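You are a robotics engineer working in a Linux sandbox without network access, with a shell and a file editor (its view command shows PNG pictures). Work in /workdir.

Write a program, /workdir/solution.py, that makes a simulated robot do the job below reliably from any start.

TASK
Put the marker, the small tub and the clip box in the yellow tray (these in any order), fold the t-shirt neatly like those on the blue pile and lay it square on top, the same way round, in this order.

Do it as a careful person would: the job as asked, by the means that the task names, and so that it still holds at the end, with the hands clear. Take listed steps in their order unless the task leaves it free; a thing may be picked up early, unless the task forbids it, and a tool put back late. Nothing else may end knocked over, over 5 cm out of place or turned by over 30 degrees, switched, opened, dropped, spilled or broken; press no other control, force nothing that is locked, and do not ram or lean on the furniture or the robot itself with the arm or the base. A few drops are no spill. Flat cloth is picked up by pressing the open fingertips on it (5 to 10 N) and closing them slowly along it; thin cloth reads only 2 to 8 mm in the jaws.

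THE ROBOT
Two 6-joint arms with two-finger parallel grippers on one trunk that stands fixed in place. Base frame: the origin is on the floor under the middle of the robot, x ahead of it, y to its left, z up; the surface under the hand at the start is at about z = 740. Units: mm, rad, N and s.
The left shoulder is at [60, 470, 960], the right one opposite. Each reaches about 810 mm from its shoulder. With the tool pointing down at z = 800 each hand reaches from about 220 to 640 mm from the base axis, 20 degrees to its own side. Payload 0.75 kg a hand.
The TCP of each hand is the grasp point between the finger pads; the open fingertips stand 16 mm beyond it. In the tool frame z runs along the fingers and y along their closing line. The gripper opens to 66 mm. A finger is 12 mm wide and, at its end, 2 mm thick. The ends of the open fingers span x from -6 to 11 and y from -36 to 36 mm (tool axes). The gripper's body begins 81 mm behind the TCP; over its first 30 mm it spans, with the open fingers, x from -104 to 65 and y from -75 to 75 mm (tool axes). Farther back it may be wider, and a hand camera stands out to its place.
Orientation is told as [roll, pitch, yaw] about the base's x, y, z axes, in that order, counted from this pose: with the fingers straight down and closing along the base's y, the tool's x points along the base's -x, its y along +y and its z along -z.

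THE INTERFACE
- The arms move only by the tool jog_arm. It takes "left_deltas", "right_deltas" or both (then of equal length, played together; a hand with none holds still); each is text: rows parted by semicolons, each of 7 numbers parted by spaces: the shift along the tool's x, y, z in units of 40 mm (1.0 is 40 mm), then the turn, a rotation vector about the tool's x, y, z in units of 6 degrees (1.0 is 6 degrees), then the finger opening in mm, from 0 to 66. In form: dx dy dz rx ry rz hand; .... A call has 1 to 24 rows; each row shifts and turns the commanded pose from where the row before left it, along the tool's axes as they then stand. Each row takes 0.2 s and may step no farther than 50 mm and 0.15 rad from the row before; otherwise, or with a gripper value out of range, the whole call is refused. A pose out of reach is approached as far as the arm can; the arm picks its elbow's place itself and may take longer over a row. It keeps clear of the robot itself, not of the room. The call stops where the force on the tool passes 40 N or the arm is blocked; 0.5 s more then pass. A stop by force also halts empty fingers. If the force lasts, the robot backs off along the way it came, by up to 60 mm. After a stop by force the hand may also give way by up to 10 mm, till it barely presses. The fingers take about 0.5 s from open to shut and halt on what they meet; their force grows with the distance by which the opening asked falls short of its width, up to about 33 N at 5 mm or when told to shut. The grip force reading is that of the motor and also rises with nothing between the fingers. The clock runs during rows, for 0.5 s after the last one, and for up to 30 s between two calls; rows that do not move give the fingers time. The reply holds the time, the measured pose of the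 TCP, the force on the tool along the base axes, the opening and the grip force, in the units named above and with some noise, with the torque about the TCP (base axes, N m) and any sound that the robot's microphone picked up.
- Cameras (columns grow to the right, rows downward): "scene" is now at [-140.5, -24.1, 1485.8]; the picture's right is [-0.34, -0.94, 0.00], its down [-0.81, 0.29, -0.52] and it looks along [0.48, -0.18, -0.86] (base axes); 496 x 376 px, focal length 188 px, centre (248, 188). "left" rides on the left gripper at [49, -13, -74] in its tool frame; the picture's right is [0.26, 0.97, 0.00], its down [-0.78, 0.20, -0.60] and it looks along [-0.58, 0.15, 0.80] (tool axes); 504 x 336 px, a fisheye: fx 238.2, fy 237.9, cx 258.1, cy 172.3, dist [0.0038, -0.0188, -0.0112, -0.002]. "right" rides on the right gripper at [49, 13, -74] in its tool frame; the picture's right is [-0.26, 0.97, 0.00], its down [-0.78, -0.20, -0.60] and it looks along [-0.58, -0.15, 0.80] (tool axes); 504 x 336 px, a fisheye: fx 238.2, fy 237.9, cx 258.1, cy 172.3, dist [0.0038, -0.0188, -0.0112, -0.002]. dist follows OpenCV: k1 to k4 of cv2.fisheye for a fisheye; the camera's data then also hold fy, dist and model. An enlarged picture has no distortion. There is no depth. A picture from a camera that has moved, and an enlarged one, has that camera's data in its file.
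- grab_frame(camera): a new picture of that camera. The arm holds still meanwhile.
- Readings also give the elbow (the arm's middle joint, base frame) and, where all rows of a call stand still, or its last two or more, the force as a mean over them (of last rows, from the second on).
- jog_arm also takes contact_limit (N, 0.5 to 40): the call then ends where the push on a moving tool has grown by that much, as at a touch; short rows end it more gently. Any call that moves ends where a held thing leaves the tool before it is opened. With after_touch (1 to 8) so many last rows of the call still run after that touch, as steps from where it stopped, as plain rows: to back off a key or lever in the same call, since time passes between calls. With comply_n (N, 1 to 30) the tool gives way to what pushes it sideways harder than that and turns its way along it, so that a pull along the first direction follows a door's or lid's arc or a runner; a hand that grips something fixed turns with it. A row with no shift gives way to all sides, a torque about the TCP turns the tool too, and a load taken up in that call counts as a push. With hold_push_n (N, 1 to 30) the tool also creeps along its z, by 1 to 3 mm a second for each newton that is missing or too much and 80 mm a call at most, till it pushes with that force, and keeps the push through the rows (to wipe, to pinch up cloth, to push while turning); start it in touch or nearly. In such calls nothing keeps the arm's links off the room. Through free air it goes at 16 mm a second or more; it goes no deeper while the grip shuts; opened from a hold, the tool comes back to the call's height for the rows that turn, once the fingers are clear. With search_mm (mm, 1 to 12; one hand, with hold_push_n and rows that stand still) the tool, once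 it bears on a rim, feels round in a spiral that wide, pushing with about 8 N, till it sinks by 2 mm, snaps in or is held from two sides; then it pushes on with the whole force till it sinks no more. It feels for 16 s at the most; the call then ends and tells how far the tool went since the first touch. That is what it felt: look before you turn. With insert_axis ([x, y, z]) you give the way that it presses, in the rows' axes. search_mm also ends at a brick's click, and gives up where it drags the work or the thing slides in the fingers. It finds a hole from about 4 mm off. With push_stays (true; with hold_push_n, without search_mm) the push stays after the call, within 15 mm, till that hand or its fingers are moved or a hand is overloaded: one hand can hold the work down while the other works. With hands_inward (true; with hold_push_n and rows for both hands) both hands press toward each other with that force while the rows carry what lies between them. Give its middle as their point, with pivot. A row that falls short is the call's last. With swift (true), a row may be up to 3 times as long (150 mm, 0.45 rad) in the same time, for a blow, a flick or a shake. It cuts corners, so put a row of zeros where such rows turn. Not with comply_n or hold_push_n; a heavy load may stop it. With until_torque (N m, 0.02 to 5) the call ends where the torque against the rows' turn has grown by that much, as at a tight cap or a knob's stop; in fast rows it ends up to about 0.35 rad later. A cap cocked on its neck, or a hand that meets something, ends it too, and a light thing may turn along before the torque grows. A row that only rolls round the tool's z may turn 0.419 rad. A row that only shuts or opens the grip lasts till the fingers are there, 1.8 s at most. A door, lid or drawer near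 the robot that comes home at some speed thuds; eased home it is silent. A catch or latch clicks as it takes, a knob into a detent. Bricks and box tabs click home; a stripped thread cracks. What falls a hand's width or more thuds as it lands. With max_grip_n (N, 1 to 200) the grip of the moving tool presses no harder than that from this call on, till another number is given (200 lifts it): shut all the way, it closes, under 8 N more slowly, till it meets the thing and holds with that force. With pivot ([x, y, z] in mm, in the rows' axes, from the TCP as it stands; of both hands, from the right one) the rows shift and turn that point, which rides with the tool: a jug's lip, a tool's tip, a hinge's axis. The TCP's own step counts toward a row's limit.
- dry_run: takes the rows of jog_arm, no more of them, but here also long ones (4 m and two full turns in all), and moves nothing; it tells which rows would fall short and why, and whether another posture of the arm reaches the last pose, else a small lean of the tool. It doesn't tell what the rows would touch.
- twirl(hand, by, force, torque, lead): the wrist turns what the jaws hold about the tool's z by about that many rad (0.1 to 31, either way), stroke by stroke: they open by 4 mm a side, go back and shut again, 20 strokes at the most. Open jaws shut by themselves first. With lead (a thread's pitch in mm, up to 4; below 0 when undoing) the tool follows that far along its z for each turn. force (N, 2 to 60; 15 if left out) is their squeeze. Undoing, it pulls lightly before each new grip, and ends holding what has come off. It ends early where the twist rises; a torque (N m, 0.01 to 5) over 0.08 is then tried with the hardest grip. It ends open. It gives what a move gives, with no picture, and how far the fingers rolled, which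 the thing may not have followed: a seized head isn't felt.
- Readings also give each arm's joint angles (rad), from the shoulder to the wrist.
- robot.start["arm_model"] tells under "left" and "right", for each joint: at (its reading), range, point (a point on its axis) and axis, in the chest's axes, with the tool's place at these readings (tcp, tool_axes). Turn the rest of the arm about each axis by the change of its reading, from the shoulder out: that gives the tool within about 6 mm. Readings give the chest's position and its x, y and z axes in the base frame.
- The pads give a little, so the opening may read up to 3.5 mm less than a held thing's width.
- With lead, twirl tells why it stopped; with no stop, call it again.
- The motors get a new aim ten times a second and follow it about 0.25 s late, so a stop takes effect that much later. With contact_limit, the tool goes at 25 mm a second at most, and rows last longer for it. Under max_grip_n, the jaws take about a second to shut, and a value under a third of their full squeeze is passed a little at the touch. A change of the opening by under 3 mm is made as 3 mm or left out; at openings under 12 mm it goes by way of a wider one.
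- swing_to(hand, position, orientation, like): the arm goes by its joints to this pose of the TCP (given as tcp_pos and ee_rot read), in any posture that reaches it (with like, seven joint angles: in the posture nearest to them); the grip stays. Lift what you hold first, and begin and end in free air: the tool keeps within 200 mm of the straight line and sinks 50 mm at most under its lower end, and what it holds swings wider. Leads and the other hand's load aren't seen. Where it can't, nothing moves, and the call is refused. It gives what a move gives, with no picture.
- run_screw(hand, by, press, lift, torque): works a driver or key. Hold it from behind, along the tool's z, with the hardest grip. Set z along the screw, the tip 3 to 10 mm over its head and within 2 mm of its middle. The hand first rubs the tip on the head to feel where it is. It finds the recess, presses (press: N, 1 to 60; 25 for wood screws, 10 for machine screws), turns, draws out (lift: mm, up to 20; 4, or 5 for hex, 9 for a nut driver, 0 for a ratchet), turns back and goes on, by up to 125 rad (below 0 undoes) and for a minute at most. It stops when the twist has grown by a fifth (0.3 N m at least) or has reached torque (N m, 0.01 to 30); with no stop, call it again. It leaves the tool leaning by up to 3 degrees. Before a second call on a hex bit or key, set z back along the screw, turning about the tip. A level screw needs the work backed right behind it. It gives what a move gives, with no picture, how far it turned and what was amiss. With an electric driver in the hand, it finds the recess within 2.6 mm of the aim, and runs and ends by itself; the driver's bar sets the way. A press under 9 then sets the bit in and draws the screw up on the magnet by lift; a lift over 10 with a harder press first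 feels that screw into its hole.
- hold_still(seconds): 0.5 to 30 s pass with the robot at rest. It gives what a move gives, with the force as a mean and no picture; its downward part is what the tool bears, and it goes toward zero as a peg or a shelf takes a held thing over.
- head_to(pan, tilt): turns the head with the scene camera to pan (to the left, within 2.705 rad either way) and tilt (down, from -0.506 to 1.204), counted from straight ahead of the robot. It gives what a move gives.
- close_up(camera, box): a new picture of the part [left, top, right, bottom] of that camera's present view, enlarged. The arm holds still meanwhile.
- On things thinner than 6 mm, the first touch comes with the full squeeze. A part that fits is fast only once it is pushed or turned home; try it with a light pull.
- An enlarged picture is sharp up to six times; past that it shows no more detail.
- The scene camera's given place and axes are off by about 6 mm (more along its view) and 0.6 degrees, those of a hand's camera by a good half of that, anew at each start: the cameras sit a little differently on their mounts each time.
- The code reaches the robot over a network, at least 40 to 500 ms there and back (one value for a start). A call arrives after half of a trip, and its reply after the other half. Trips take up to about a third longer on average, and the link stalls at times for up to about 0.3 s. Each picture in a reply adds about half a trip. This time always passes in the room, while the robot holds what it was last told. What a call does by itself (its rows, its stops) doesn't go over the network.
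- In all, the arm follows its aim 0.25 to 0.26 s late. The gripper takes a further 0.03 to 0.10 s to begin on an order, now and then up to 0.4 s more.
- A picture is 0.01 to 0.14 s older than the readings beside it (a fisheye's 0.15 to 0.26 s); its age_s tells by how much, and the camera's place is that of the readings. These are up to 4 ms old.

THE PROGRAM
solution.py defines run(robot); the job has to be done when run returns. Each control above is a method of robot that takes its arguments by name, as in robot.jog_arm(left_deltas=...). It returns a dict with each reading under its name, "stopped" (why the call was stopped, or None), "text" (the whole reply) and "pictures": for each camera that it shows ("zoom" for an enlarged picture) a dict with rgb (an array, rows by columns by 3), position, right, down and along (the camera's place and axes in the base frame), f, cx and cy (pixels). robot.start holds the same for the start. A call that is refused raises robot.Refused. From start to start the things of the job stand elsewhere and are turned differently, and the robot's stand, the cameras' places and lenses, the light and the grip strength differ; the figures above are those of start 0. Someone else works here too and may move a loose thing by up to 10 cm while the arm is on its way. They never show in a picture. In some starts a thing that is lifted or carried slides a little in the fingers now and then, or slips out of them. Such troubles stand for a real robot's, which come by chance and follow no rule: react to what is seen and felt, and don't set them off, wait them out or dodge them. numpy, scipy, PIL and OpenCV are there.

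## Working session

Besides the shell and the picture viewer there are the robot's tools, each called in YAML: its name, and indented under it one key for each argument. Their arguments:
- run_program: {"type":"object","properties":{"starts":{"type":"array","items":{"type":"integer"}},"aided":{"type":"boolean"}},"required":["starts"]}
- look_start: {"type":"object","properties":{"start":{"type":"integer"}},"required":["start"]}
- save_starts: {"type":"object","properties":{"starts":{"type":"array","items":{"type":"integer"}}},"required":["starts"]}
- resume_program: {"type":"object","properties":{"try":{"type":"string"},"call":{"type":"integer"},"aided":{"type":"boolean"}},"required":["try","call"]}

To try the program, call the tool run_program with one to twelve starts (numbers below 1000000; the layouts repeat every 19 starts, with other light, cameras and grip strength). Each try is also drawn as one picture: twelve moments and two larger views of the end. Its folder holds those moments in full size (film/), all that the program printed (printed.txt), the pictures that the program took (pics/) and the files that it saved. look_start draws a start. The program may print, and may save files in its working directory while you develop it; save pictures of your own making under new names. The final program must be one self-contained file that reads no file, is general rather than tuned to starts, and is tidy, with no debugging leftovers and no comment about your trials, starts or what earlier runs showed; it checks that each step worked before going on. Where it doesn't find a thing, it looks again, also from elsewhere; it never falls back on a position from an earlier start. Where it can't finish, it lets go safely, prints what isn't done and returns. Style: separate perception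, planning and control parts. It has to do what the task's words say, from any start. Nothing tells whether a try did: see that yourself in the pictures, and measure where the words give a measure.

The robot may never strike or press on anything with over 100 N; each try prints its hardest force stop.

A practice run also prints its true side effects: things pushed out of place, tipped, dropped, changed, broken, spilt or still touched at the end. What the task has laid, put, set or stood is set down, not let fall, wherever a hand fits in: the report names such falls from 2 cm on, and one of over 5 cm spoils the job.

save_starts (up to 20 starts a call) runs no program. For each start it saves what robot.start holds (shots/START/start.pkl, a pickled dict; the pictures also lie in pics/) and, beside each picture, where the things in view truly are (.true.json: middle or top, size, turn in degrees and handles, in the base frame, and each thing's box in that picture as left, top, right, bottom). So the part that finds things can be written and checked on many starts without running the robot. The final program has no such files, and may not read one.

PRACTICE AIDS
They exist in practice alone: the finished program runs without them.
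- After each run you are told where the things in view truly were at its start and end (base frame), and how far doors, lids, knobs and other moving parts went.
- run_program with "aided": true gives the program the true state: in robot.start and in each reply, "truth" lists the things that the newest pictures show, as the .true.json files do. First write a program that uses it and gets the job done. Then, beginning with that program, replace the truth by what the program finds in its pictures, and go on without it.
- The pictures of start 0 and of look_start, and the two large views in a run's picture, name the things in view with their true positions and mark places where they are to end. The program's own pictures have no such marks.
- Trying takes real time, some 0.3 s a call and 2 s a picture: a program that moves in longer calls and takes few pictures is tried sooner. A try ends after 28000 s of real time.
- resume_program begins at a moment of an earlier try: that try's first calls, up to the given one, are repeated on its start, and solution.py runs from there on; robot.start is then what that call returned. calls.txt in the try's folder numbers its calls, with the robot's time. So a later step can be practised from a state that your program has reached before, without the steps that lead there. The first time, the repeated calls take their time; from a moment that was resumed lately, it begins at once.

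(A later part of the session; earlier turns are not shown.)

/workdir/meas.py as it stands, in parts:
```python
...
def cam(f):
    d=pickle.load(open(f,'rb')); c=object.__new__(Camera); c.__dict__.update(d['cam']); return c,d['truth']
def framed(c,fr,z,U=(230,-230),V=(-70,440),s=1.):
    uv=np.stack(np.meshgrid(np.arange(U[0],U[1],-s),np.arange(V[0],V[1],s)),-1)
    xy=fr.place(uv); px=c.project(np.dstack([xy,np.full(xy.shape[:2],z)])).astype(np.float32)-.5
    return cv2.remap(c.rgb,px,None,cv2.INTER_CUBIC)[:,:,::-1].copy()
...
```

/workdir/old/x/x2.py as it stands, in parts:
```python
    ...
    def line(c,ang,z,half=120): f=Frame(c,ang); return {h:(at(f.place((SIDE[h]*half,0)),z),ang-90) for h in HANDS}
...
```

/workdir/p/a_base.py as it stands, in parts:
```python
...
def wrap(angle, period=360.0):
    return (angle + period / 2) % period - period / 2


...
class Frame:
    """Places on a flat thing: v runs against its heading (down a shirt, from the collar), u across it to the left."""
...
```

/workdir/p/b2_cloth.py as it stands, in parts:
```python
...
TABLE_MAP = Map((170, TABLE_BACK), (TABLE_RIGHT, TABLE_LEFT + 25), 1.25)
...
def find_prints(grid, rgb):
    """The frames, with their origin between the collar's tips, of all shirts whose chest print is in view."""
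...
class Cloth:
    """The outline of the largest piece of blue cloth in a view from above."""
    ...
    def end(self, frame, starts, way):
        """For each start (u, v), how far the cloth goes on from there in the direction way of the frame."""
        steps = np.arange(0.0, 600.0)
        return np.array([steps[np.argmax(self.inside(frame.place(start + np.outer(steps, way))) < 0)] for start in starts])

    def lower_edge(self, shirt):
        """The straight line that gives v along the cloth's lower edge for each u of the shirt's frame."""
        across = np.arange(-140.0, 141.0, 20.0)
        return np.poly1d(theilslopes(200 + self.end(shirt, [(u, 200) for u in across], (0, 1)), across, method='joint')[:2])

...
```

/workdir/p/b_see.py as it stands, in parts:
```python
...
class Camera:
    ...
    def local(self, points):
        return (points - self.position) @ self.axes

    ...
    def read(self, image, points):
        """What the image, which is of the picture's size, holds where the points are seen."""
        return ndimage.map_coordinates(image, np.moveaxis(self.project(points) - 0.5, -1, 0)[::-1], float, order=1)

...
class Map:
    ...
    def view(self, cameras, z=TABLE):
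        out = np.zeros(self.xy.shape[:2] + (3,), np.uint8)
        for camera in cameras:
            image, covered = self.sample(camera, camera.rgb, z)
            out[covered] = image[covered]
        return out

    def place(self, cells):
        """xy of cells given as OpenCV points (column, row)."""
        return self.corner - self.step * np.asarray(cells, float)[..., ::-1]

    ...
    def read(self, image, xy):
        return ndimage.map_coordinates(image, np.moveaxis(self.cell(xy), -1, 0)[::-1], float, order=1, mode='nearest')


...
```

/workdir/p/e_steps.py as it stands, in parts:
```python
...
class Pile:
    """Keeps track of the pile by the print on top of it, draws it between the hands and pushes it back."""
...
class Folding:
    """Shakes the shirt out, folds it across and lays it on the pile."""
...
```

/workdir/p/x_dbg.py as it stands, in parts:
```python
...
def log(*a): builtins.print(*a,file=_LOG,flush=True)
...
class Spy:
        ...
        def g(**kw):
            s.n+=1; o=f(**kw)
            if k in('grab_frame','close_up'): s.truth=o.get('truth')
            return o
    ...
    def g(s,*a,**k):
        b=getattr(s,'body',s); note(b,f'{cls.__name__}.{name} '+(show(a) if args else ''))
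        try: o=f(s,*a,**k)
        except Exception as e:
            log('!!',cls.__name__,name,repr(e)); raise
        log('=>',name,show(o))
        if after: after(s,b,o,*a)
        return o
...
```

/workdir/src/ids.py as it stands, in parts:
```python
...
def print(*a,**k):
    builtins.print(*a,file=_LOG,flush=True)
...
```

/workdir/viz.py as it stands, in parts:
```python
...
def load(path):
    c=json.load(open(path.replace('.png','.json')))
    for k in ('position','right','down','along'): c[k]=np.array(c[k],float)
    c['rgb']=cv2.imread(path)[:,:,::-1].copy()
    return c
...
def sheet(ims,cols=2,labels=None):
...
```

```bash
cd /workdir && cat > tmp/pl.py <<'E'
import re,glob,sys,numpy as np
for run in sys.argv[1:]:
  for d in sorted(glob.glob(f'runs/{run}*'),key=lambda d:int(re.findall(r'start(\d+)',d)[0])):
    T=open(d+'/log.txt').read()
    F=lambda s:np.array([float(v) for v in re.findall(r'-?[\d.]+',s)])
    m=re.search(r'## Pile.find \(\).*?=> find F\((.*?)\)',T,re.S)
    if not m: continue
    home=F(m.group(1)); out=[]
    for p in re.split(r'## Pile.push ',T)[1:]:
        fr=re.findall(r'F\((.*?)\)',p.split('\n')[0]); e=F(re.search(r'## Pile.find \(\[(.*?)\]',p).group(1)); g=F(re.search(r'=> find F\((.*?)\)',p).group(1))
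        z=re.search(r'n=(?:[6-9]|1\d) \{\} [LR]\[ *[-\d]+\. +[-\d]+\. +(\d+)\.\].*?w([\d.]+)',p)
        out.append(f'{p[1].upper()} z{int(z.group(1))-740 if z else 0:2d} w{float(z.group(2)) if z else 0:2.0f} t{F(fr[-1])[2]-F(fr[0])[2]:+3.0f} e({g[0]-e[0]:+3.0f},{g[1]-e[1]:+3.0f},{g[2]-F(fr[-1])[2]:+3.0f})')
    if out: print(d[5:],'home',home,'end',(g-home).round(),' | '.join(out))
E
python3 tmp/pl.py 026 027 031
```

```text
026_start44 home [ 593.  -758.    12.9] end [3. 6. 4.] L z 5 w66 t+16 e( -0, +1, +5) | R z 7 w66 t+25 e( -0,-10, +1) | R z12 w14 t -1 e( -2, -4, -2) | R z21 w66 t -5 e( +6, +7, -0)
026_start45 home [ 532.  -762.    -6.7] end [ 4. -1.  3.] L z 7 w65 t+17 e( +0, -0, +4) | R z 6 w66 t+23 e( +1, -8, +2) | R z12 w66 t -9 e( +3, -2, +1) | R z 9 w66 t-23 e( +2, -1, +2)
026_start46 home [ 630.  -750.   -10.6] end [-7. 17.  9.] L z 4 w66 t+21 e( -1,+10, +4) | R z 6 w14 t+32 e( +8,+13,+13) | R z 9 w14 t-34 e(-33,+16,-12) | R z 5 w14 t+14 e( -5, -0, +8) | R z 9 w14 t-22 e(-11,+20, -8)
026_start47 home [ 534.  -719.   -16.3] end [1. 0. 3.] L z 9 w66 t+21 e( -1, +2, +5) | R z 7 w66 t+22 e( +2,-10, +1) | R z11 w66 t-13 e( +5, -6, +2) | R z10 w66 t-30 e( -5, +2, -2)
026_start48 home [ 610. -730.  -10.] end [-10.  12.  21.] L z 6 w66 t+21 e( -5, +6, +2) | R z 8 w14 t+35 e(-21, +4, +3) | R z17 w14 t-10 e(-25, +8, -9) | R z20 w66 t-10 e( +2,+15, +0)
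026_start49 home [ 629.  -719.     2.4] end [-13.  15. -11.] L z 7 w66 t+22 e( +2, -0, +4) | R z 5 w14 t+30 e( +4,+13,+11) | R z21 w66 t-25 e( +5,+17, +1) | R z18 w14 t-24 e(-16,+14, -8)
026_start50 home [ 615.  -739.     6.5] end [1. 4. 3.] L z22 w66 t+20 e(+17, +5, +2) | R z 8 w66 t+27 e( +6, +2, +8) | R z 9 w66 t-17 e( -1, -1, +4) | R z 9 w66 t-18 e( -1, +4, +4)
026_start51 home [ 499.  -741.    14.5] end [-7.  6. -8.] L z16 w66 t+10 e(+11, +4, +5) | R z 5 w66 t+11 e( -2, -4, +1) | R z 5 w14 t +7 e( +2, -5, +3) | R z16 w14 t -4 e(-10, +5, -6)
026_start52 home [ 637.  -722.     1.1] end [  1. -12.   4.] L z19 w66 t+21 e(+16, +9, -1) | R z 5 w14 t+34 e( +3,+10,+12) | R z21 w66 t-27 e( -1, +5, -1) | R z 6 w66 t-16 e( +1,-12, +1)
026_start53 home [ 576.  -741.   -10.5] end [-13.  20.  -9.] L z 4 w66 t+19 e( -6, +3, +6) | R z 7 w14 t+26 e(+10,+13,+11) | R z10 w66 t-30 e( -3, +4, +5) | R z 9 w14 t-28 e(-15,+20, -9)
026_start54 home [ 581. -740.   16.] end [-4.  3. -3.] L z10 w66 t+17 e( +0, -5, +4) | R z 7 w66 t+23 e( +2, -8, +1) | R z 7 w14 t -1 e( +2, -6, +0) | R z18 w14 t -7 e( -5, +3, -4)
027_start55 home [ 492.  -706.     6.4] end [3. 9. 0.] L z 7 w66 t+13 e( +2, +1, +4) | R z 8 w66 t+15 e( +1, -3, +2) | R z 6 w66 t -2 e( +0, +6, +2) | R z16 w66 t -8 e( +1, +8, +1)
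027_start56 home [ 570.  -731.     2.1] end [1. 6. 1.] L z 7 w66 t+18 e( -1, +2, +5) | R z 7 w66 t+22 e( +4, -0, +4) | R z16 w66 t-12 e( -1, +4, +2) | R z19 w66 t-17 e( +0, +6, +0)
027_start57 home [ 511.  -749.    -4.1] end [5. 6. 1.] L z 7 w66 t+16 e( +0, +0, +7) | R z 7 w66 t+19 e( -1, -6, +1) | R z 7 w66 t -7 e( +3, -2, +2) | R z20 w66 t-19 e( +3, +7, +1)
027_start58 home [ 566.  -750.     6.1] end [ 2. -3.  3.] L z11 w66 t+17 e( +1, -4, +5) | R z 7 w66 t+22 e( +2, -8, +3) | R z16 w66 t -8 e( +1, +1, +1) | R z10 w66 t-14 e( +1, -3, +3)
027_start59 home [ 547.  -737.    -1.3] end [ 1. -4.  4.] L z19 w66 t+17 e(+14, +3, +2) | R z 6 w66 t+22 e( +0, -9, +2) | R z13 w66 t -8 e( +2, -3, +3) | R z 9 w66 t-20 e( -1, -4, +4)
027_start60 home [ 590.  -719.     9.4] end [1. 7. 2.] L z17 w66 t+18 e(+13, +6, +0) | R z 6 w66 t+27 e( +4, -2, +4) | R z12 w66 t -9 e( +1, +2, +2) | R z10 w66 t-14 e( -1, +7, +2)
027_start61 home [ 557.  -734.     8.9] end [13.  3.  1.] L z19 w66 t+16 e(+13, +2, +3) | R z 5 w66 t+21 e( +5,-11, +5) | R z14 w66 t -9 e( +3, -6, +4) | R z21 w66 t-13 e(+10, +3, +3)
027_start62 home [ 544.  -708.   -14.4] end [-1.  2.  6.] L z11 w66 t+22 e( -1, +0, +6) | R z 7 w66 t+20 e( +3, +2, +3) | R z14 w66 t-16 e( -5, +7, +2) | R z 8 w66 t-26 e( -0, +2, +2)
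027_start63 home [ 592.  -757.    12.5] end [13.  4.  0.] L z 5 w66 t+15 e( +1, +2, +6) | R z 6 w66 t+23 e( +1, -7, +3) | R z 9 w66 t -6 e( +4, -8, +4) | R z21 w66 t-14 e(+11, +3, +2)
027_start64 home [ 531.  -758.    -5.9] end [ 8. 12.  2.] L z21 w66 t+18 e(+18, +8, +3) | R z 5 w66 t+22 e( -3, -3, +2) | R z 8 w66 t -8 e( +1, +1, +3) | R z19 w66 t-23 e( +7,+12, +1)
027_start65 home [ 633. -753.  -10.] end [13.  4.  5.] L z20 w66 t+25 e(+14, +4, +2) | R z 6 w14 t+32 e(+10,+14,+16) | R z22 w14 t-38 e(-31,+20,-18) | R z 5 w14 t+22 e(+12, +0,+12) | R z14 w14 t-22 e(-17, +2,-16)
027_start66 home [ 529.  -717.   -16.5] end [-1. 14.  0.] L z11 w66 t+21 e( +1, +2, +4) | R z 6 w66 t+22 e( -1, -3, +2) | R z14 w66 t-13 e( +0, +6, +2) | R z24 w66 t-32 e( -2,+15, -2)
031_start68 home [ 635.  -718.     3.1] end [-15.  10. -14.] L z 7 w65 t+22 e( +1, -1, +6) | R z 5 w14 t+28 e( +5,+15, +9) | R z20 w66 t-24 e( -0,+14, +2) | R z26 w13 t-22 e(-17,+10,-12)
031_start69 home [ 613.  -741.     5.1] end [ 5. -6.  1.] L z23 w65 t+19 e(+15, +2, +2) | R z 5 w14 t+28 e(+15, +7,+12) | R z21 w66 t-26 e( +4,+11, +1) | R z 9 w66 t-14 e( +2, -7, +4)
031_start70 home [ 493. -743.   14.] end [-8.  6. -7.] L z11 w66 t+11 e( +3, -4, +4) | R z 5 w66 t+16 e( -2, -6, +1) | R z 6 w14 t +6 e( +0, -6, +2) | R z17 w14 t -4 e( -9, +5, -6)
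031_start71 home [ 635.  -722.     1.8] end [ -7. -10.  22.] L z19 w66 t+23 e(+14, +3, +0) | R z 7 w14 t+35 e( +6, +7,+13) | R z 8 w14 t-27 e(-30, +2,-11) | R z12 w66 t+13 e( +6, -6, +1)
031_start72 home [ 577.  -744.   -11.4] end [-17.  15.  -8.] L z19 w66 t+20 e(+16, +7, +2) | R z 8 w66 t+28 e( +6, -4, +6) | R z 7 w66 t-20 e( +2, -2, +4) | R z 9 w14 t-30 e(-19,+15, -8)
031_start73 home [ 580.  -737.    15.7] end [12. 11.  2.] L z21 w66 t+16 e(+17, +2, +3) | R z 5 w66 t+21 e( +1, -7, +3) | R z12 w66 t -3 e( +1, -1, +1) | R z18 w66 t -6 e(+11,+10, +3)
031_start74 home [ 491.  -703.     6.3] end [2. 7. 1.] L z18 w66 t+13 e(+16, +6, +3) | R z 6 w66 t+14 e( -2, +1, +2) | R z 5 w66 t -1 e( -1, +3, +3) | R z15 w66 t -8 e( +1, +7, +2)
031_start75 home [ 568.  -729.     1.7] end [3. 9. 1.] L z20 w66 t+18 e(+14, +7, +1) | R z 6 w65 t+26 e( +2, -4, +3) | R z17 w66 t-10 e( +1, +6, +2) | R z17 w66 t-19 e( +1, +9, +1)
031_start76 home [ 508.  -748.    -4.6] end [1. 8. 0.] L z 9 w66 t+17 e( +2, +2, +5) | R z 6 w66 t+20 e( -2, -5, +2) | R z 9 w66 t -8 e( +1, -1, +2) | R z20 w66 t-19 e( -0, +8, -1)
031_start77 home [ 564.  -749.     5.9] end [2. 3. 2.] L z 7 w66 t+17 e( +2, +1, +4) | R z 6 w66 t+22 e( +1, -4, +3) | R z11 w66 t -8 e( -1, +0, +2) | R z10 w66 t-14 e( +1, +3, +2)
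031_start78 home [ 5.48e+02 -7.35e+02 -5.00e-01] end [ 3. 12.  2.] L z 8 w66 t+18 e( -0, +6, +4) | R z 6 w66 t+23 e( +0, -2, +2) | R z15 w66 t -8 e( +0, +6, +1) | R z19 w66 t-19 e( +2,+12, +1)
```

```bash
cd /workdir && cat tmp/mid.py; python3 - <<'E'
import sys; sys.path.insert(0,'.')
from meas import *
ims=[];lab=[]
for d in sorted(glob.glob('runs/031*')):
    f=glob.glob(d+'/m*_mid.pkl')
    if not f: continue
    m=pickle.load(open(f[0],'rb')); im=m['cam']['rgb'][:,:,::-1]
    im=np.clip(255*(im/255.)**0.6,0,255).astype(np.uint8)
    h,w=im.shape[:2]; ims.append(cv2.resize(im[:,w//8:-w//8],(470,470),interpolation=cv2.INTER_AREA)); lab.append(d[-2:])
cv2.imwrite('tmp/b.png',sheet(ims,4,lab))
E
```

```text
import sys; sys.path.insert(0,'.')
from meas import *
def plane_view(c,tips,s=1.25):
    L,R=tips['left'],tips['right']; mid=(L+R)/2; a=unit((L-R)*(1,1,0))
    v,dn=np.meshgrid(np.arange(260,-300,-s),np.arange(-40,480,s))
    P=mid+v[...,None]*a+dn[...,None]*vec(0,0,-1)
    px=c.project(P).astype(np.float32)-.5
    return cv2.remap(c.rgb,px,None,cv2.INTER_CUBIC)
if __name__=='__main__':
    ims=[];lab=[]
    for d in sorted(glob.glob(f'runs/{sys.argv[1]}*'),key=lambda d:int(re.findall(r'start(\d+)',d)[0])):
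        for f in sorted(glob.glob(d+'/m*_mid.pkl')):
            c,T=cam(f); tips=pickle.load(open(f,'rb'))['tips']
            im=plane_view(c,tips)[:,:,::-1].copy()
            for x in (-118,118): cv2.line(im,(int((260-x)/1.25),0),(int((260-x)/1.25),500),(0,255,255),1)
            ims.append(im); lab.append(d[-2:])
            if len(sys.argv)>2: ims.append(cv2.resize(c.rgb[:,:,::-1],im.shape[1::-1])); lab.append('')
    cv2.imwrite('tmp/b.png',sheet(ims,4,lab))
```

View /workdir/tmp/b.png

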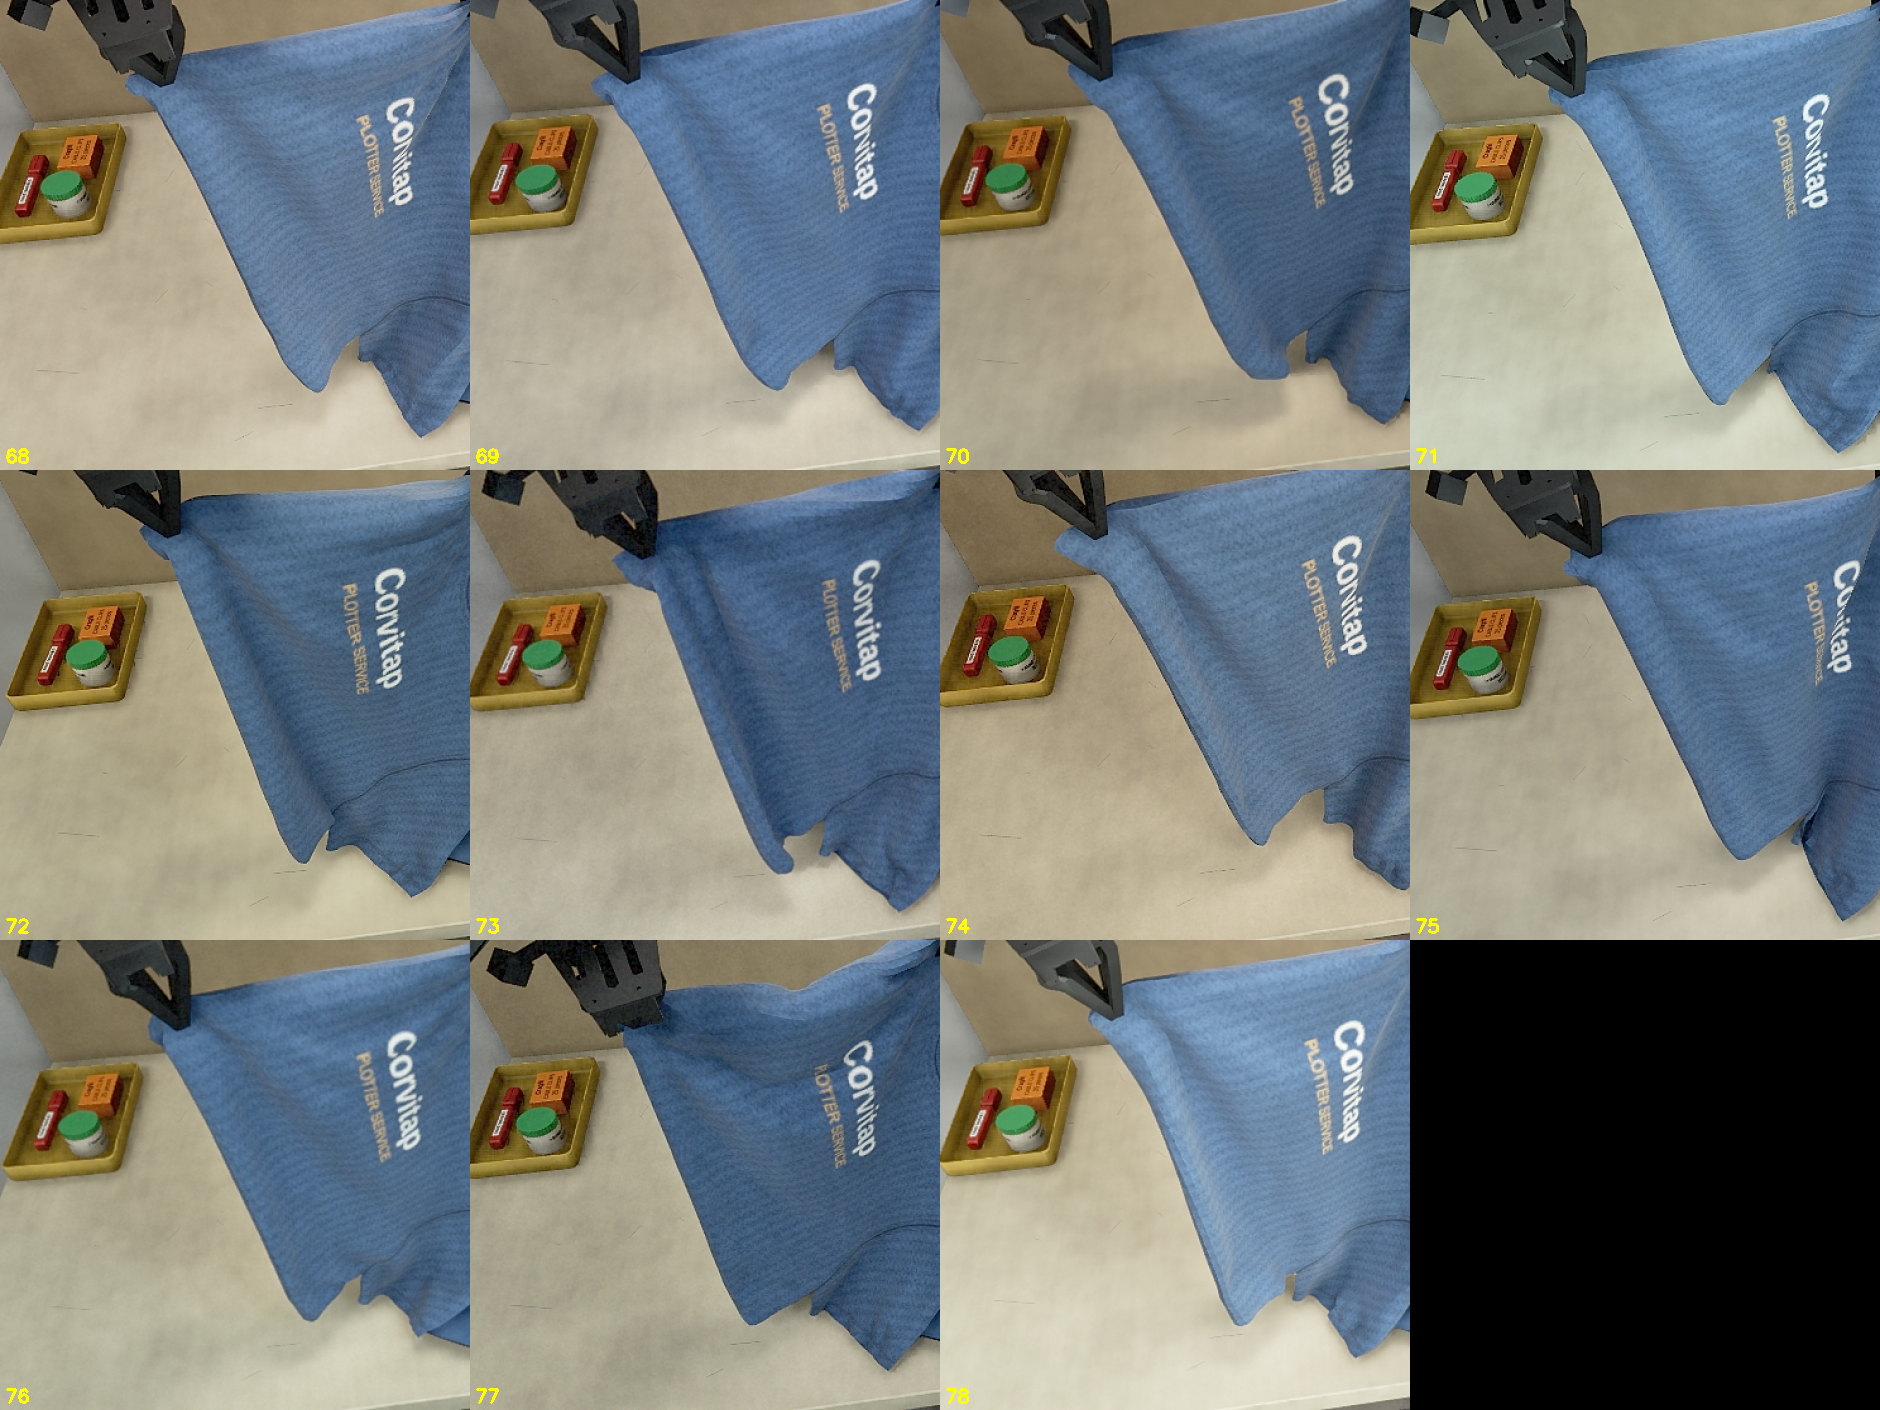

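```bash
cd /workdir && cat mkres.py; cut -c1-300 p/x_res.py; cat p/x_lay.py p/x_v.py p/x_try.py; cat tmp/mkl.sh; cat mk.sh; cat tmp/ed.py; cat p/b_see.py | sed -n 1,110p
```

```text
# mkres.py run:start:call:tag ...   -> p/x_res.py
import sys,pickle,glob,os
R={}
for a in sys.argv[1:]:
    run,st,call,tag=a.split(':'); d=f'runs/{run}_start{st}'
    t=[float(l.split()[1]) for l in open(d+'/calls.txt') if l.split()[0]==call][0]
    c=pickle.load(open((glob.glob(d+'/m01_cal.pkl') or glob.glob(f'cal/{st}.pkl'))[0],'rb'))
    R[t]=(c[0].round(4).tolist(),{h:v.round(4).tolist() for h,v in c[1].items()},{h:v.round(4).tolist() for h,v in c[2].items()},eval(tag))
    print(a,t)
open('p/x_res.py','w').write(f'RESUME={R}\n')
RESUME={312.5: ([0.0283, -0.3739, 0.1998, 0.8809, -0.4978, -0.4351], {'left': [-0.3235, -0.1137, 0.7498, 0.8972, 0.1466, 2.3893, 5.0537, 2.7123, 2.8789], 'right': [0.285, 0.1744, 0.2935, -0.3218, 0.6322, 1.8572, 3.7417, -2.4265, 3.3575]}, {'left': [-0.1417, -0.279, -0.1226, -0.4642, 2.6592, 0.9377],
def plan_var(shirt, fold, holds, pile, back, adjust):
    middle = np.mean([hold.xy for hold in holds.values()], 0)
    level, turn = shirt.local(middle)[1] - fold(0) / 2 - 14, (pile.angle - shirt.angle) % 360
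    farthest = at(pile.place((-165, level + norm(holds[LEFT].xy - middle))), PILE_HEIGHT + DRAWING_HEIGHT)
    short = np.clip(1.5 * (norm(farthest - SHOULDER[LEFT]) - 802), 0, 50)
    def over_pile(*places):
        return [(pile.place((p[0], level+(p[2] if len(p)>2 else 0))), turn, PILE_HEIGHT + p[1]) for p in places]
    legs = carrying(
        holds, [(middle + (0, 30), 10, 250), ((430, 100), 0.3 * turn, 430), ((380, 40), 0.6 * turn, 445),
                ((400, 10), 0.85 * turn, 470)] + over_pile((110, 470)),
        over_pile((-50, DRAWING_HEIGHT + 20 + short), (short - 185, DRAWING_HEIGHT + short)), *[over_pile(*b) for b in back], stretch=1.02)
    for leg in legs[1:]:
        for h in HANDS:
            leg[h]=[(tip+vec(*(np.array(adjust(h,pile.local(tip)[0],tip[2]-779,leg is legs[1])[:2])@pile.axes),adjust(h,pile.local(tip)[0],tip[2]-779,leg is legs[1])[2]),*t) for tip,*t in leg[h]]
    return legs
def base_adj(h,u,z,draw):
    if h==LEFT: return (np.interp(u,(-165,-110),(20,0)),0,0)
    return (0,0,0 if draw else np.interp(u,(15,53,90,121),(0,-3,-7,-11)))
def run(robot):
    body=Body(robot); c=RESUME[min(RESUME,key=lambda t:abs(t-robot.start['t']))]
    body.calibration.scene=np.array(c[0]); body.calibration.arm={h:np.array(v) for h,v in c[1].items()}; body.calibration.mount={h:np.array(v) for h,v in c[2].items()}
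    sh,fo,pf=c[3]; shirt=Frame(sh[:2],sh[2]); fold=np.poly1d([(fo[1]-fo[0])/300,np.mean(fo)])
    pile=Pile(body); pile.frame=pile.home=Frame(pf[:2],pf[2]); F=Folding(body,pile)
    holds=plan_side_holds(shirt,fold)
    legs=plan_var(shirt,fold,holds,pile.frame,BACK,ADJ)
    body.scene=Camera(robot.grab_frame(camera='scene')['pictures']['scene'])
    for h in HANDS:
        a=body.arms[h]; a.yaw=legs[0][h][-1][1]; body.adopt(h); a.opening=0
        a.tip,a.yaw,a.tilt=legs[0][h][-1]; a.axes=tool_axes(a.yaw,a.tilt); a.sent=body.command(h,a.tip,a.axes)
    body.resync(HANDS)
    def shot(): body.look(at(pile.frame.place((-40,100)),150),300); save('phang',LOOKS[-1]['cam']['rgb'])
    if 'PRE' in globals(): PRE(body,F,legs)
    for k,leg in enumerate(legs[1:]):
        F.carry(leg,155); shot()
    F.let_go(22,10*pile.frame.axes[0]); body.park()
    height = PILE_HEIGHT + 20
    rgb = TABLE_MAP.view([body.look(at(pile.frame.origin, height), 320)], TABLE + height)
    for laid in find_prints(TABLE_MAP, rgb): pile.covered_by(laid, height)
BACK=[[(-160,270),(-115,225)],[(-45,165)],[(30,105)],[(90,58),(121,32)]]
D=20
def ADJ(h,u,z,draw):
    a=np.array(base_adj(h,u,z,draw),float); s=SIDE[h]*D/2
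    th=0 if draw else np.radians(np.interp(u,(-140,-45,30,121),(0,35,60,90)))
    return a+s*vec(np.sin(th),0,np.cos(th))
def PRE(body,F,legs):
    T=legs[0]; n=len(T[LEFT])
    ang=[heading(l[0]-r[0]) for l,r in zip(T[LEFT],T[RIGHT])]
    k=int(np.argmin(abs(wrap(np.array(ang)-95)))); log('k',k,n,np.round(ang))
    F.carry({h:p[k:-1][::-1] for h,p in T.items()},200); body.fingers(HANDS,rows=3)
    def shot():
        mid=(body.tip(LEFT)+body.tip(RIGHT))/2
        body.look(mid-(0,0,170),330); save('mid',dict(LOOKS[-1],tips={h:body.tip(h) for h in HANDS}))
    shot()
    up=lambda h,p:(p[0]+(0,0,SIDE[h]*D/2),*p[1:])
    F.carry({h:[up(h,p[k])] for h,p in T.items()},100); body.fingers(HANDS,rows=3); shot()
    F.carry({h:[up(h,q) for q in p[k+1:]] for h,p in T.items()},200); body.fingers(HANDS,rows=3)
def run(robot):
    body=Body(robot); c=list(RESUME.values())[0]
    body.calibration.scene=np.array(c[0]); body.calibration.arm={h:np.array(v) for h,v in c[1].items()}; body.calibration.mount={h:np.array(v) for h,v in c[2].items()}
    print('cal',c)
    body.arms[LEFT].yaw=90
    for h in HANDS: body.adopt(h)
    body.arms[LEFT].opening=30
    print(robot.start['text'])
    def shot(n):
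        cam=body.look_from(LEFT); save('hand%s'%n,cam.rgb); t=locate(TRAY,cam)
        z=body.look(at((680,470),30),90); save('zoom%s'%n,z.rgb)
        print(n,body.tip(LEFT).round(),yaw_and_tilt(body.pose(LEFT)[1],90),show(t),[(x['name'],x.get('centre'),x.get('middle'),x.get('top')) for x in body.robot.truth or []],body.state['left_joint angles'])
    shot(0)
    body.shift([LEFT],vec(0,0,50)); body.fingers([LEFT]); shot(1)
    body.shift([LEFT],vec(0,0,70)); body.fingers([LEFT]); shot(2)
#!/bin/bash
cd /workdir; ./mk.sh a_base.py b_see.py b1_things.py b2_cloth.py c_plan.py c1_things.py c2_shirt.py d_ctl.py e_steps.py x_dbg.py x_res.py x_lay.py x_v.py; date
#!/bin/bash
cd /workdir/p; cat "$@" > ../solution.py; python3 -c "import ast;ast.parse(open('../solution.py').read())"
def sub(f,a,b):
    s=open(f).read(); assert s.count(a)==1,(f,a,s.count(a)); open(f,'w').write(s.replace(a,b))
def between(f,a,b,new):
    s=open(f).read(); assert s.count(a)==1,(f,a); i=s.index(a); j=s.index(b,i) if b else len(s); open(f,'w').write(s[:i]+new+s[j:])
A='p/a_base.py'; S='p/b_see.py'; B1='p/b1_things.py'; B='p/b2_cloth.py'; P='p/c_plan.py'; C1='p/c1_things.py'; C='p/c2_shirt.py'; D='p/d_ctl.py'; E='p/e_steps.py'; X='p/x_dbg.py'

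# ---------------------------------------------------------------- perception: cameras

class Camera:
    """A picture with the place and lens of the camera that took it."""

    def __init__(self, picture):
        self.rgb = np.ascontiguousarray(picture['rgb'])
        self.position = np.array(picture['position'], float)
        self.axes = np.array([picture[key] for key in ('right', 'down', 'along')], float).T
        self.focal = vec(picture['f'], picture.get('fy', picture['f']))
        self.centre = vec(picture['cx'], picture['cy'])
        self.fisheye = picture['dist'] if picture.get('model') == 'fisheye' else None

    def placed(self, position, axes):
        other = object.__new__(Camera)
        other.__dict__.update(self.__dict__, position=position, axes=axes)
        return other

    def remounted(self, error):
        """The camera turned and shifted along its own axes."""
        return self.placed(self.position + self.axes @ error[3:6], self.axes @ spin(error[:3]))

    def carried(self, matrix, shift):
        return self.placed(matrix @ self.position + shift, matrix @ self.axes)

    def local(self, points):
        return (points - self.position) @ self.axes

    def project(self, points):
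        local = self.local(points)
        flat, depth = local[..., :2], local[..., 2]
        if self.fisheye is None:
            scale, seen = 1 / np.maximum(depth, 1.0), depth > 1
        else:
            radius = norm(flat) + 1e-9
            angle = np.arctan2(radius, depth)
            scale, seen = angle * np.polyval([*self.fisheye[::-1], 1], angle ** 2) / radius, angle < 1.0
        return np.where(seen[..., None], self.centre + self.focal * flat * scale[..., None], -99.0)

    def read(self, image, points):
        """What the image, which is of the picture's size, holds where the points are seen."""
        return ndimage.map_coordinates(image, np.moveaxis(self.project(points) - 0.5, -1, 0)[::-1], float, order=1)

    def hit(self, rays, z=TABLE):
        """Where rays, given in the camera's axes, meet the level z."""
        rays = rays @ self.axes.T
        return (self.position + rays * ((z - self.position[2]) / rays[..., 2:]))[..., :2]


class Map:
    """A grid over a part of the table, for views from above: rows run along -x, columns along -y."""

    def __init__(self, x_range, y_range, step):
        self.corner, self.step = vec(x_range[1], y_range[1]), step
        self.xy = np.stack(np.meshgrid(np.arange(x_range[1], x_range[0], -step),
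                                       np.arange(y_range[1], y_range[0], -step), indexing='ij'), -1)

    def sample(self, camera, image, z=TABLE):
        """The image laid onto the level z, and where it covers the grid."""
        pixel = camera.project(np.dstack([self.xy, np.full(self.xy.shape[:2], z)])).astype(np.float32) - 0.5
        covered = np.all((pixel > 1) & (pixel < vec(*image.shape[1::-1]) - 2), -1)
        return cv2.remap(image, pixel, None, cv2.INTER_LINEAR), covered

    def view(self, cameras, z=TABLE):
        out = np.zeros(self.xy.shape[:2] + (3,), np.uint8)
        for camera in cameras:
            image, covered = self.sample(camera, camera.rgb, z)
            out[covered] = image[covered]
        return out

    def place(self, cells):
        """xy of cells given as OpenCV points (column, row)."""
        return self.corner - self.step * np.asarray(cells, float)[..., ::-1]

    def cell(self, xy):
        return ((self.corner - np.asarray(xy)[..., :2]) / self.step)[..., ::-1]

    def read(self, image, xy):
        return ndimage.map_coordinates(image, np.moveaxis(self.cell(xy), -1, 0)[::-1], float, order=1, mode='nearest')


def channels(rgb):
    return np.moveaxis(rgb.astype(np.float32), -1, 0)


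def is_table(rgb):
    r, g, b = channels(cv2.GaussianBlur(rgb, (0, 0), 1))
    return (g > 70) & (b < 1.02 * g) & (b > 0.5 * g) & (r < 1.3 * g) & (r > 0.75 * g)


def is_blue(rgb):
    r, g, b = channels(rgb)
    return ((b - r) > 0.12 * (b + r + 20)) & (b > 1.08 * g)


def is_dark(rgb):
    return (rgb.max(-1) < 60) & (np.ptp(rgb, axis=-1) < 18)


def blobs(mask, least=1):
    """The connected parts of a mask that have at least so many cells, the largest first."""
    _, labels, stats, _ = cv2.connectedComponentsWithStats(mask.astype(np.uint8))
    areas = stats[1:, cv2.CC_STAT_AREA]
    return [labels == k + 1 for k in np.argsort(-areas) if areas[k] >= least]


def outline(grid, blob):
    contours = cv2.findContours(blob.astype(np.uint8), cv2.RETR_EXTERNAL, cv2.CHAIN_APPROX_NONE)[0]
    return grid.place(max(contours, key=len)[:, 0])
```

```bash
cd /workdir && grep -E "^(!!|##)" runs/026_start43/log.txt | tail -22 | cut -c1-140; cat > tmp/sh.py <<'E'
import sys; sys.path.insert(0,'.')
from meas import *
def ascam(l):
    c=object.__new__(Camera); c.__dict__.update(l['cam']); return c
ims=[];lab=[]
for run in sys.argv[1:]:
  for d in sorted(glob.glob(f'runs/{run}*'),key=lambda d:int(re.findall(r'start(\d+)',d)[0])):
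    T=open(d+'/log.txt').read()
    calls=re.findall(r'## Folding.see \((.*?)\)',T)
    fs=[f for f,a in zip(sorted(glob.glob(d+'/m*_see.pkl')),calls) if '180' in a]
    fin=glob.glob(d+'/m*_final.pkl')
    if not fs or not fin: continue
    L=pickle.load(open(fs[-1],'rb')); rgb=TABLE_MAP.view([ascam(l) for l in L],748)
    r=[r for r in find_prints(TABLE_MAP,rgb) if abs(wrap(r.angle-180))<35][0]
    cl=Cloth(TABLE_MAP,rgb,TABLE_MAP.xy[...,1]<-65)
    us=np.arange(100,201,20); e=150-cl.end(r,[(u,150) for u in us],(0,-1))
    c,TT=cam(fin[-1]); P=[t for t in TT if t['name'].startswith('folded')]; t=[t for t in TT if t['name']=='work t-shirt'][0]
    if not P or max(x['centre'][2] for x in P)<760:
        P=[x for x in cam([x for x in sorted(glob.glob(d+'/m*_pile.pkl')) if x<fin[-1]][-1])[1] if x['name'].startswith('folded')]
    p=max(P,key=lambda t:t['centre'][2]); fr=Frame(p['centre'][:2],p['yaw']+90); fr=Frame(fr.place((0,-186)),fr.angle)
    print(d[5:],e,'fold',cl.lower_edge(r)(143).round(),'corner',fr.local(t['corners'])[2].round())
    a=framed(ascam(L[1]),r,748,(310,50),(-20,240),1.1); b=framed(c,fr,792,(190,-10),(-20,240),1.1)
    im=np.hstack([a,b]); im=np.clip(255*(im/255.)**0.65,0,255).astype(np.uint8)
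    cv2.line(im,(int((310-143)/1.1),0),(int((310-143)/1.1),20),(0,0,255),1); cv2.line(im,(a.shape[1]+int(47/1.1),0),(a.shape[1]+int(47/1.1),20),(0,0,255),1)
    ims.append(im); lab.append(d[-2:]+' %d'%e[3:5].mean())
cv2.imwrite('tmp/a.png',sheet(ims,5,lab))
E
python3 tmp/sh.py 026 027 031
```

```text
## Folding.smooth () call 178 t 211.4 real 832
## Folding.see (4, 100) call 178 t 211.4 real 832
## Body.drag ({left:H(680,298;8;[22.  3.]), right:H(666,-95;23;[37. 16.])}, {left:H(680,298;8;[22.  3.]), right:H(683,-216;23;[37. 16.])}, 4
## Folding.see (4, 100) call 191 t 227.4 real 933
## Body.drag ({left:H(697,265;5;[32.  3.]), right:H(710,-177;20;[37. 13.])}, {left:H(697,265;5;[32.  3.]), right:H(716,-245;20;[37. 13.])}, 
## Folding.see (4, 100) call 204 t 242.5 real 1013
## Folding.fold_across (F(539,361;94.4)) call 207 t 244.1 real 1016
!! Folding fold_across Mishap('a place on the cloth is out of reach')
## Folding.put_down () call 207 t 244.1 real 1016
## Folding.shake_out () call 207 t 244.1 real 1016
## Folding.see (4) call 207 t 244.1 real 1016
## Folding.pinch ({left:H(276,222;-51;[-1.  2.]), right:H(276,79;58;[2. 3.])}, {left:1.5, right:1.5}) call 209 t 244.1 real 1019
!! Folding shake_out Mishap('the t-shirt is not in both hands')
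## Folding.put_down () call 226 t 277.3 real 1316
## Pile.put_back () call 235 t 297.1 real 1526
## Pile.find ([ 544.5 -706.5]) call 235 t 297.1 real 1526
## Tidying.slide (F(381,154;0.5)) call 238 t 298.4 real 1529
## Tidying.find (tray) call 238 t 298.4 real 1529
## Tidying.find (tray, [773.8 470.7], 250) call 239 t 298.4 real 1530
## Tidying.find (tray) call 250 t 315.0 real 1551
## Tidying.find (tray, [376.9 153.6], 250) call 251 t 315.0 real 1552
## Tidying.fill () call 252 t 315.0 real 1553
026_start44 [12. 24. 34. 45. 56. 71.] fold 368.0 corner [147.  36.]
026_start45 [12. 19. 29. 39. 50. 66.] fold 387.0 corner [146.  33.]
026_start46 [12. 21. 31. 42. 64. 80.] fold 381.0 corner [132.  25.]
026_start47 [12. 22. 33. 44. 56. 73.] fold 380.0 corner [134.  21.]
026_start48 [17. 30. 41. 52. 65. 78.] fold 376.0 corner [141.  39.]
026_start49 [11. 22. 33. 44. 56. 72.] fold 371.0 corner [141.  30.]
026_start50 [15. 20. 29. 39. 51. 65.] fold 391.0 corner [141.  24.]
026_start51 [14. 21. 31. 44. 58. 74.] fold 386.0 corner [141.  26.]
026_start52 [13. 27. 39. 52. 67. 78.] fold 382.0 corner [132.  36.]
026_start53 [16. 26. 36. 46. 59. 77.] fold 379.0 corner [142.  31.]
026_start54 [14. 23. 31. 41. 53. 63.] fold 371.0 corner [145.  28.]
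027_start55 [ 9. 21. 65. 67. 70. 77.] fold 378.0 corner [170.  48.]
027_start56 [10. 18. 27. 36. 46. 60.] fold 376.0 corner [152.  29.]
027_start57 [10. 20. 29. 39. 62. 94.] fold 388.0 corner [144.  26.]
027_start58 [12. 20. 30. 43. 57. 66.] fold 373.0 corner [146.  33.]
027_start59 [11. 22. 31. 41. 54. 70.] fold 378.0 corner [154.  37.]
027_start60 [13. 19. 27. 37. 49. 65.] fold 385.0 corner [147.  33.]
027_start61 [12. 18. 27. 37. 50. 68.] fold 388.0 corner [149.  30.]
027_start62 [11. 22. 32. 44. 57. 75.] fold 379.0 corner [152.  22.]
027_start63 [10. 18. 28. 38. 48. 57.] fold 382.0 corner [143.  26.]
027_start64 [11. 19. 29. 39. 48. 62.] fold 383.0 corner [151.  34.]
027_start65 [20. 31. 40. 50. 68. 77.] fold 382.0 corner [139.  45.]
027_start66 [15. 22. 30. 39. 51. 70.] fold 382.0 corner [153.  41.]
031_start68 [12. 24. 37. 52. 71. 82.] fold 383.0 corner [149.  43.]
031_start69 [11. 22. 31. 41. 52. 66.] fold 377.0 corner [133.  30.]
031_start70 [12. 23. 33. 43. 55. 69.] fold 373.0 corner [135.  27.]
031_start71 [10. 20. 30. 39. 49. 63.] fold 381.0 corner [141.  20.]
031_start72 [11. 21. 30. 41. 52. 58.] fold 368.0 corner [132.  38.]
031_start73 [14. 29. 44. 55. 73. 82.] fold 383.0 corner [145.  39.]
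031_start74 [11. 19. 30. 42. 52. 63.] fold 382.0 corner [136.  21.]
031_start75 [18. 20. 29. 38. 49. 61.] fold 394.0 corner [99. 26.]
031_start76 [13. 25. 34. 48. 65. 66.] fold 376.0 corner [121.  31.]
031_start77 [16. 34. 47. 49. 53. 59.] fold 371.0 corner [166.  54.]
031_start78 [10. 18. 28. 37. 49. 65.] fold 382.0 corner [150.  28.]
```

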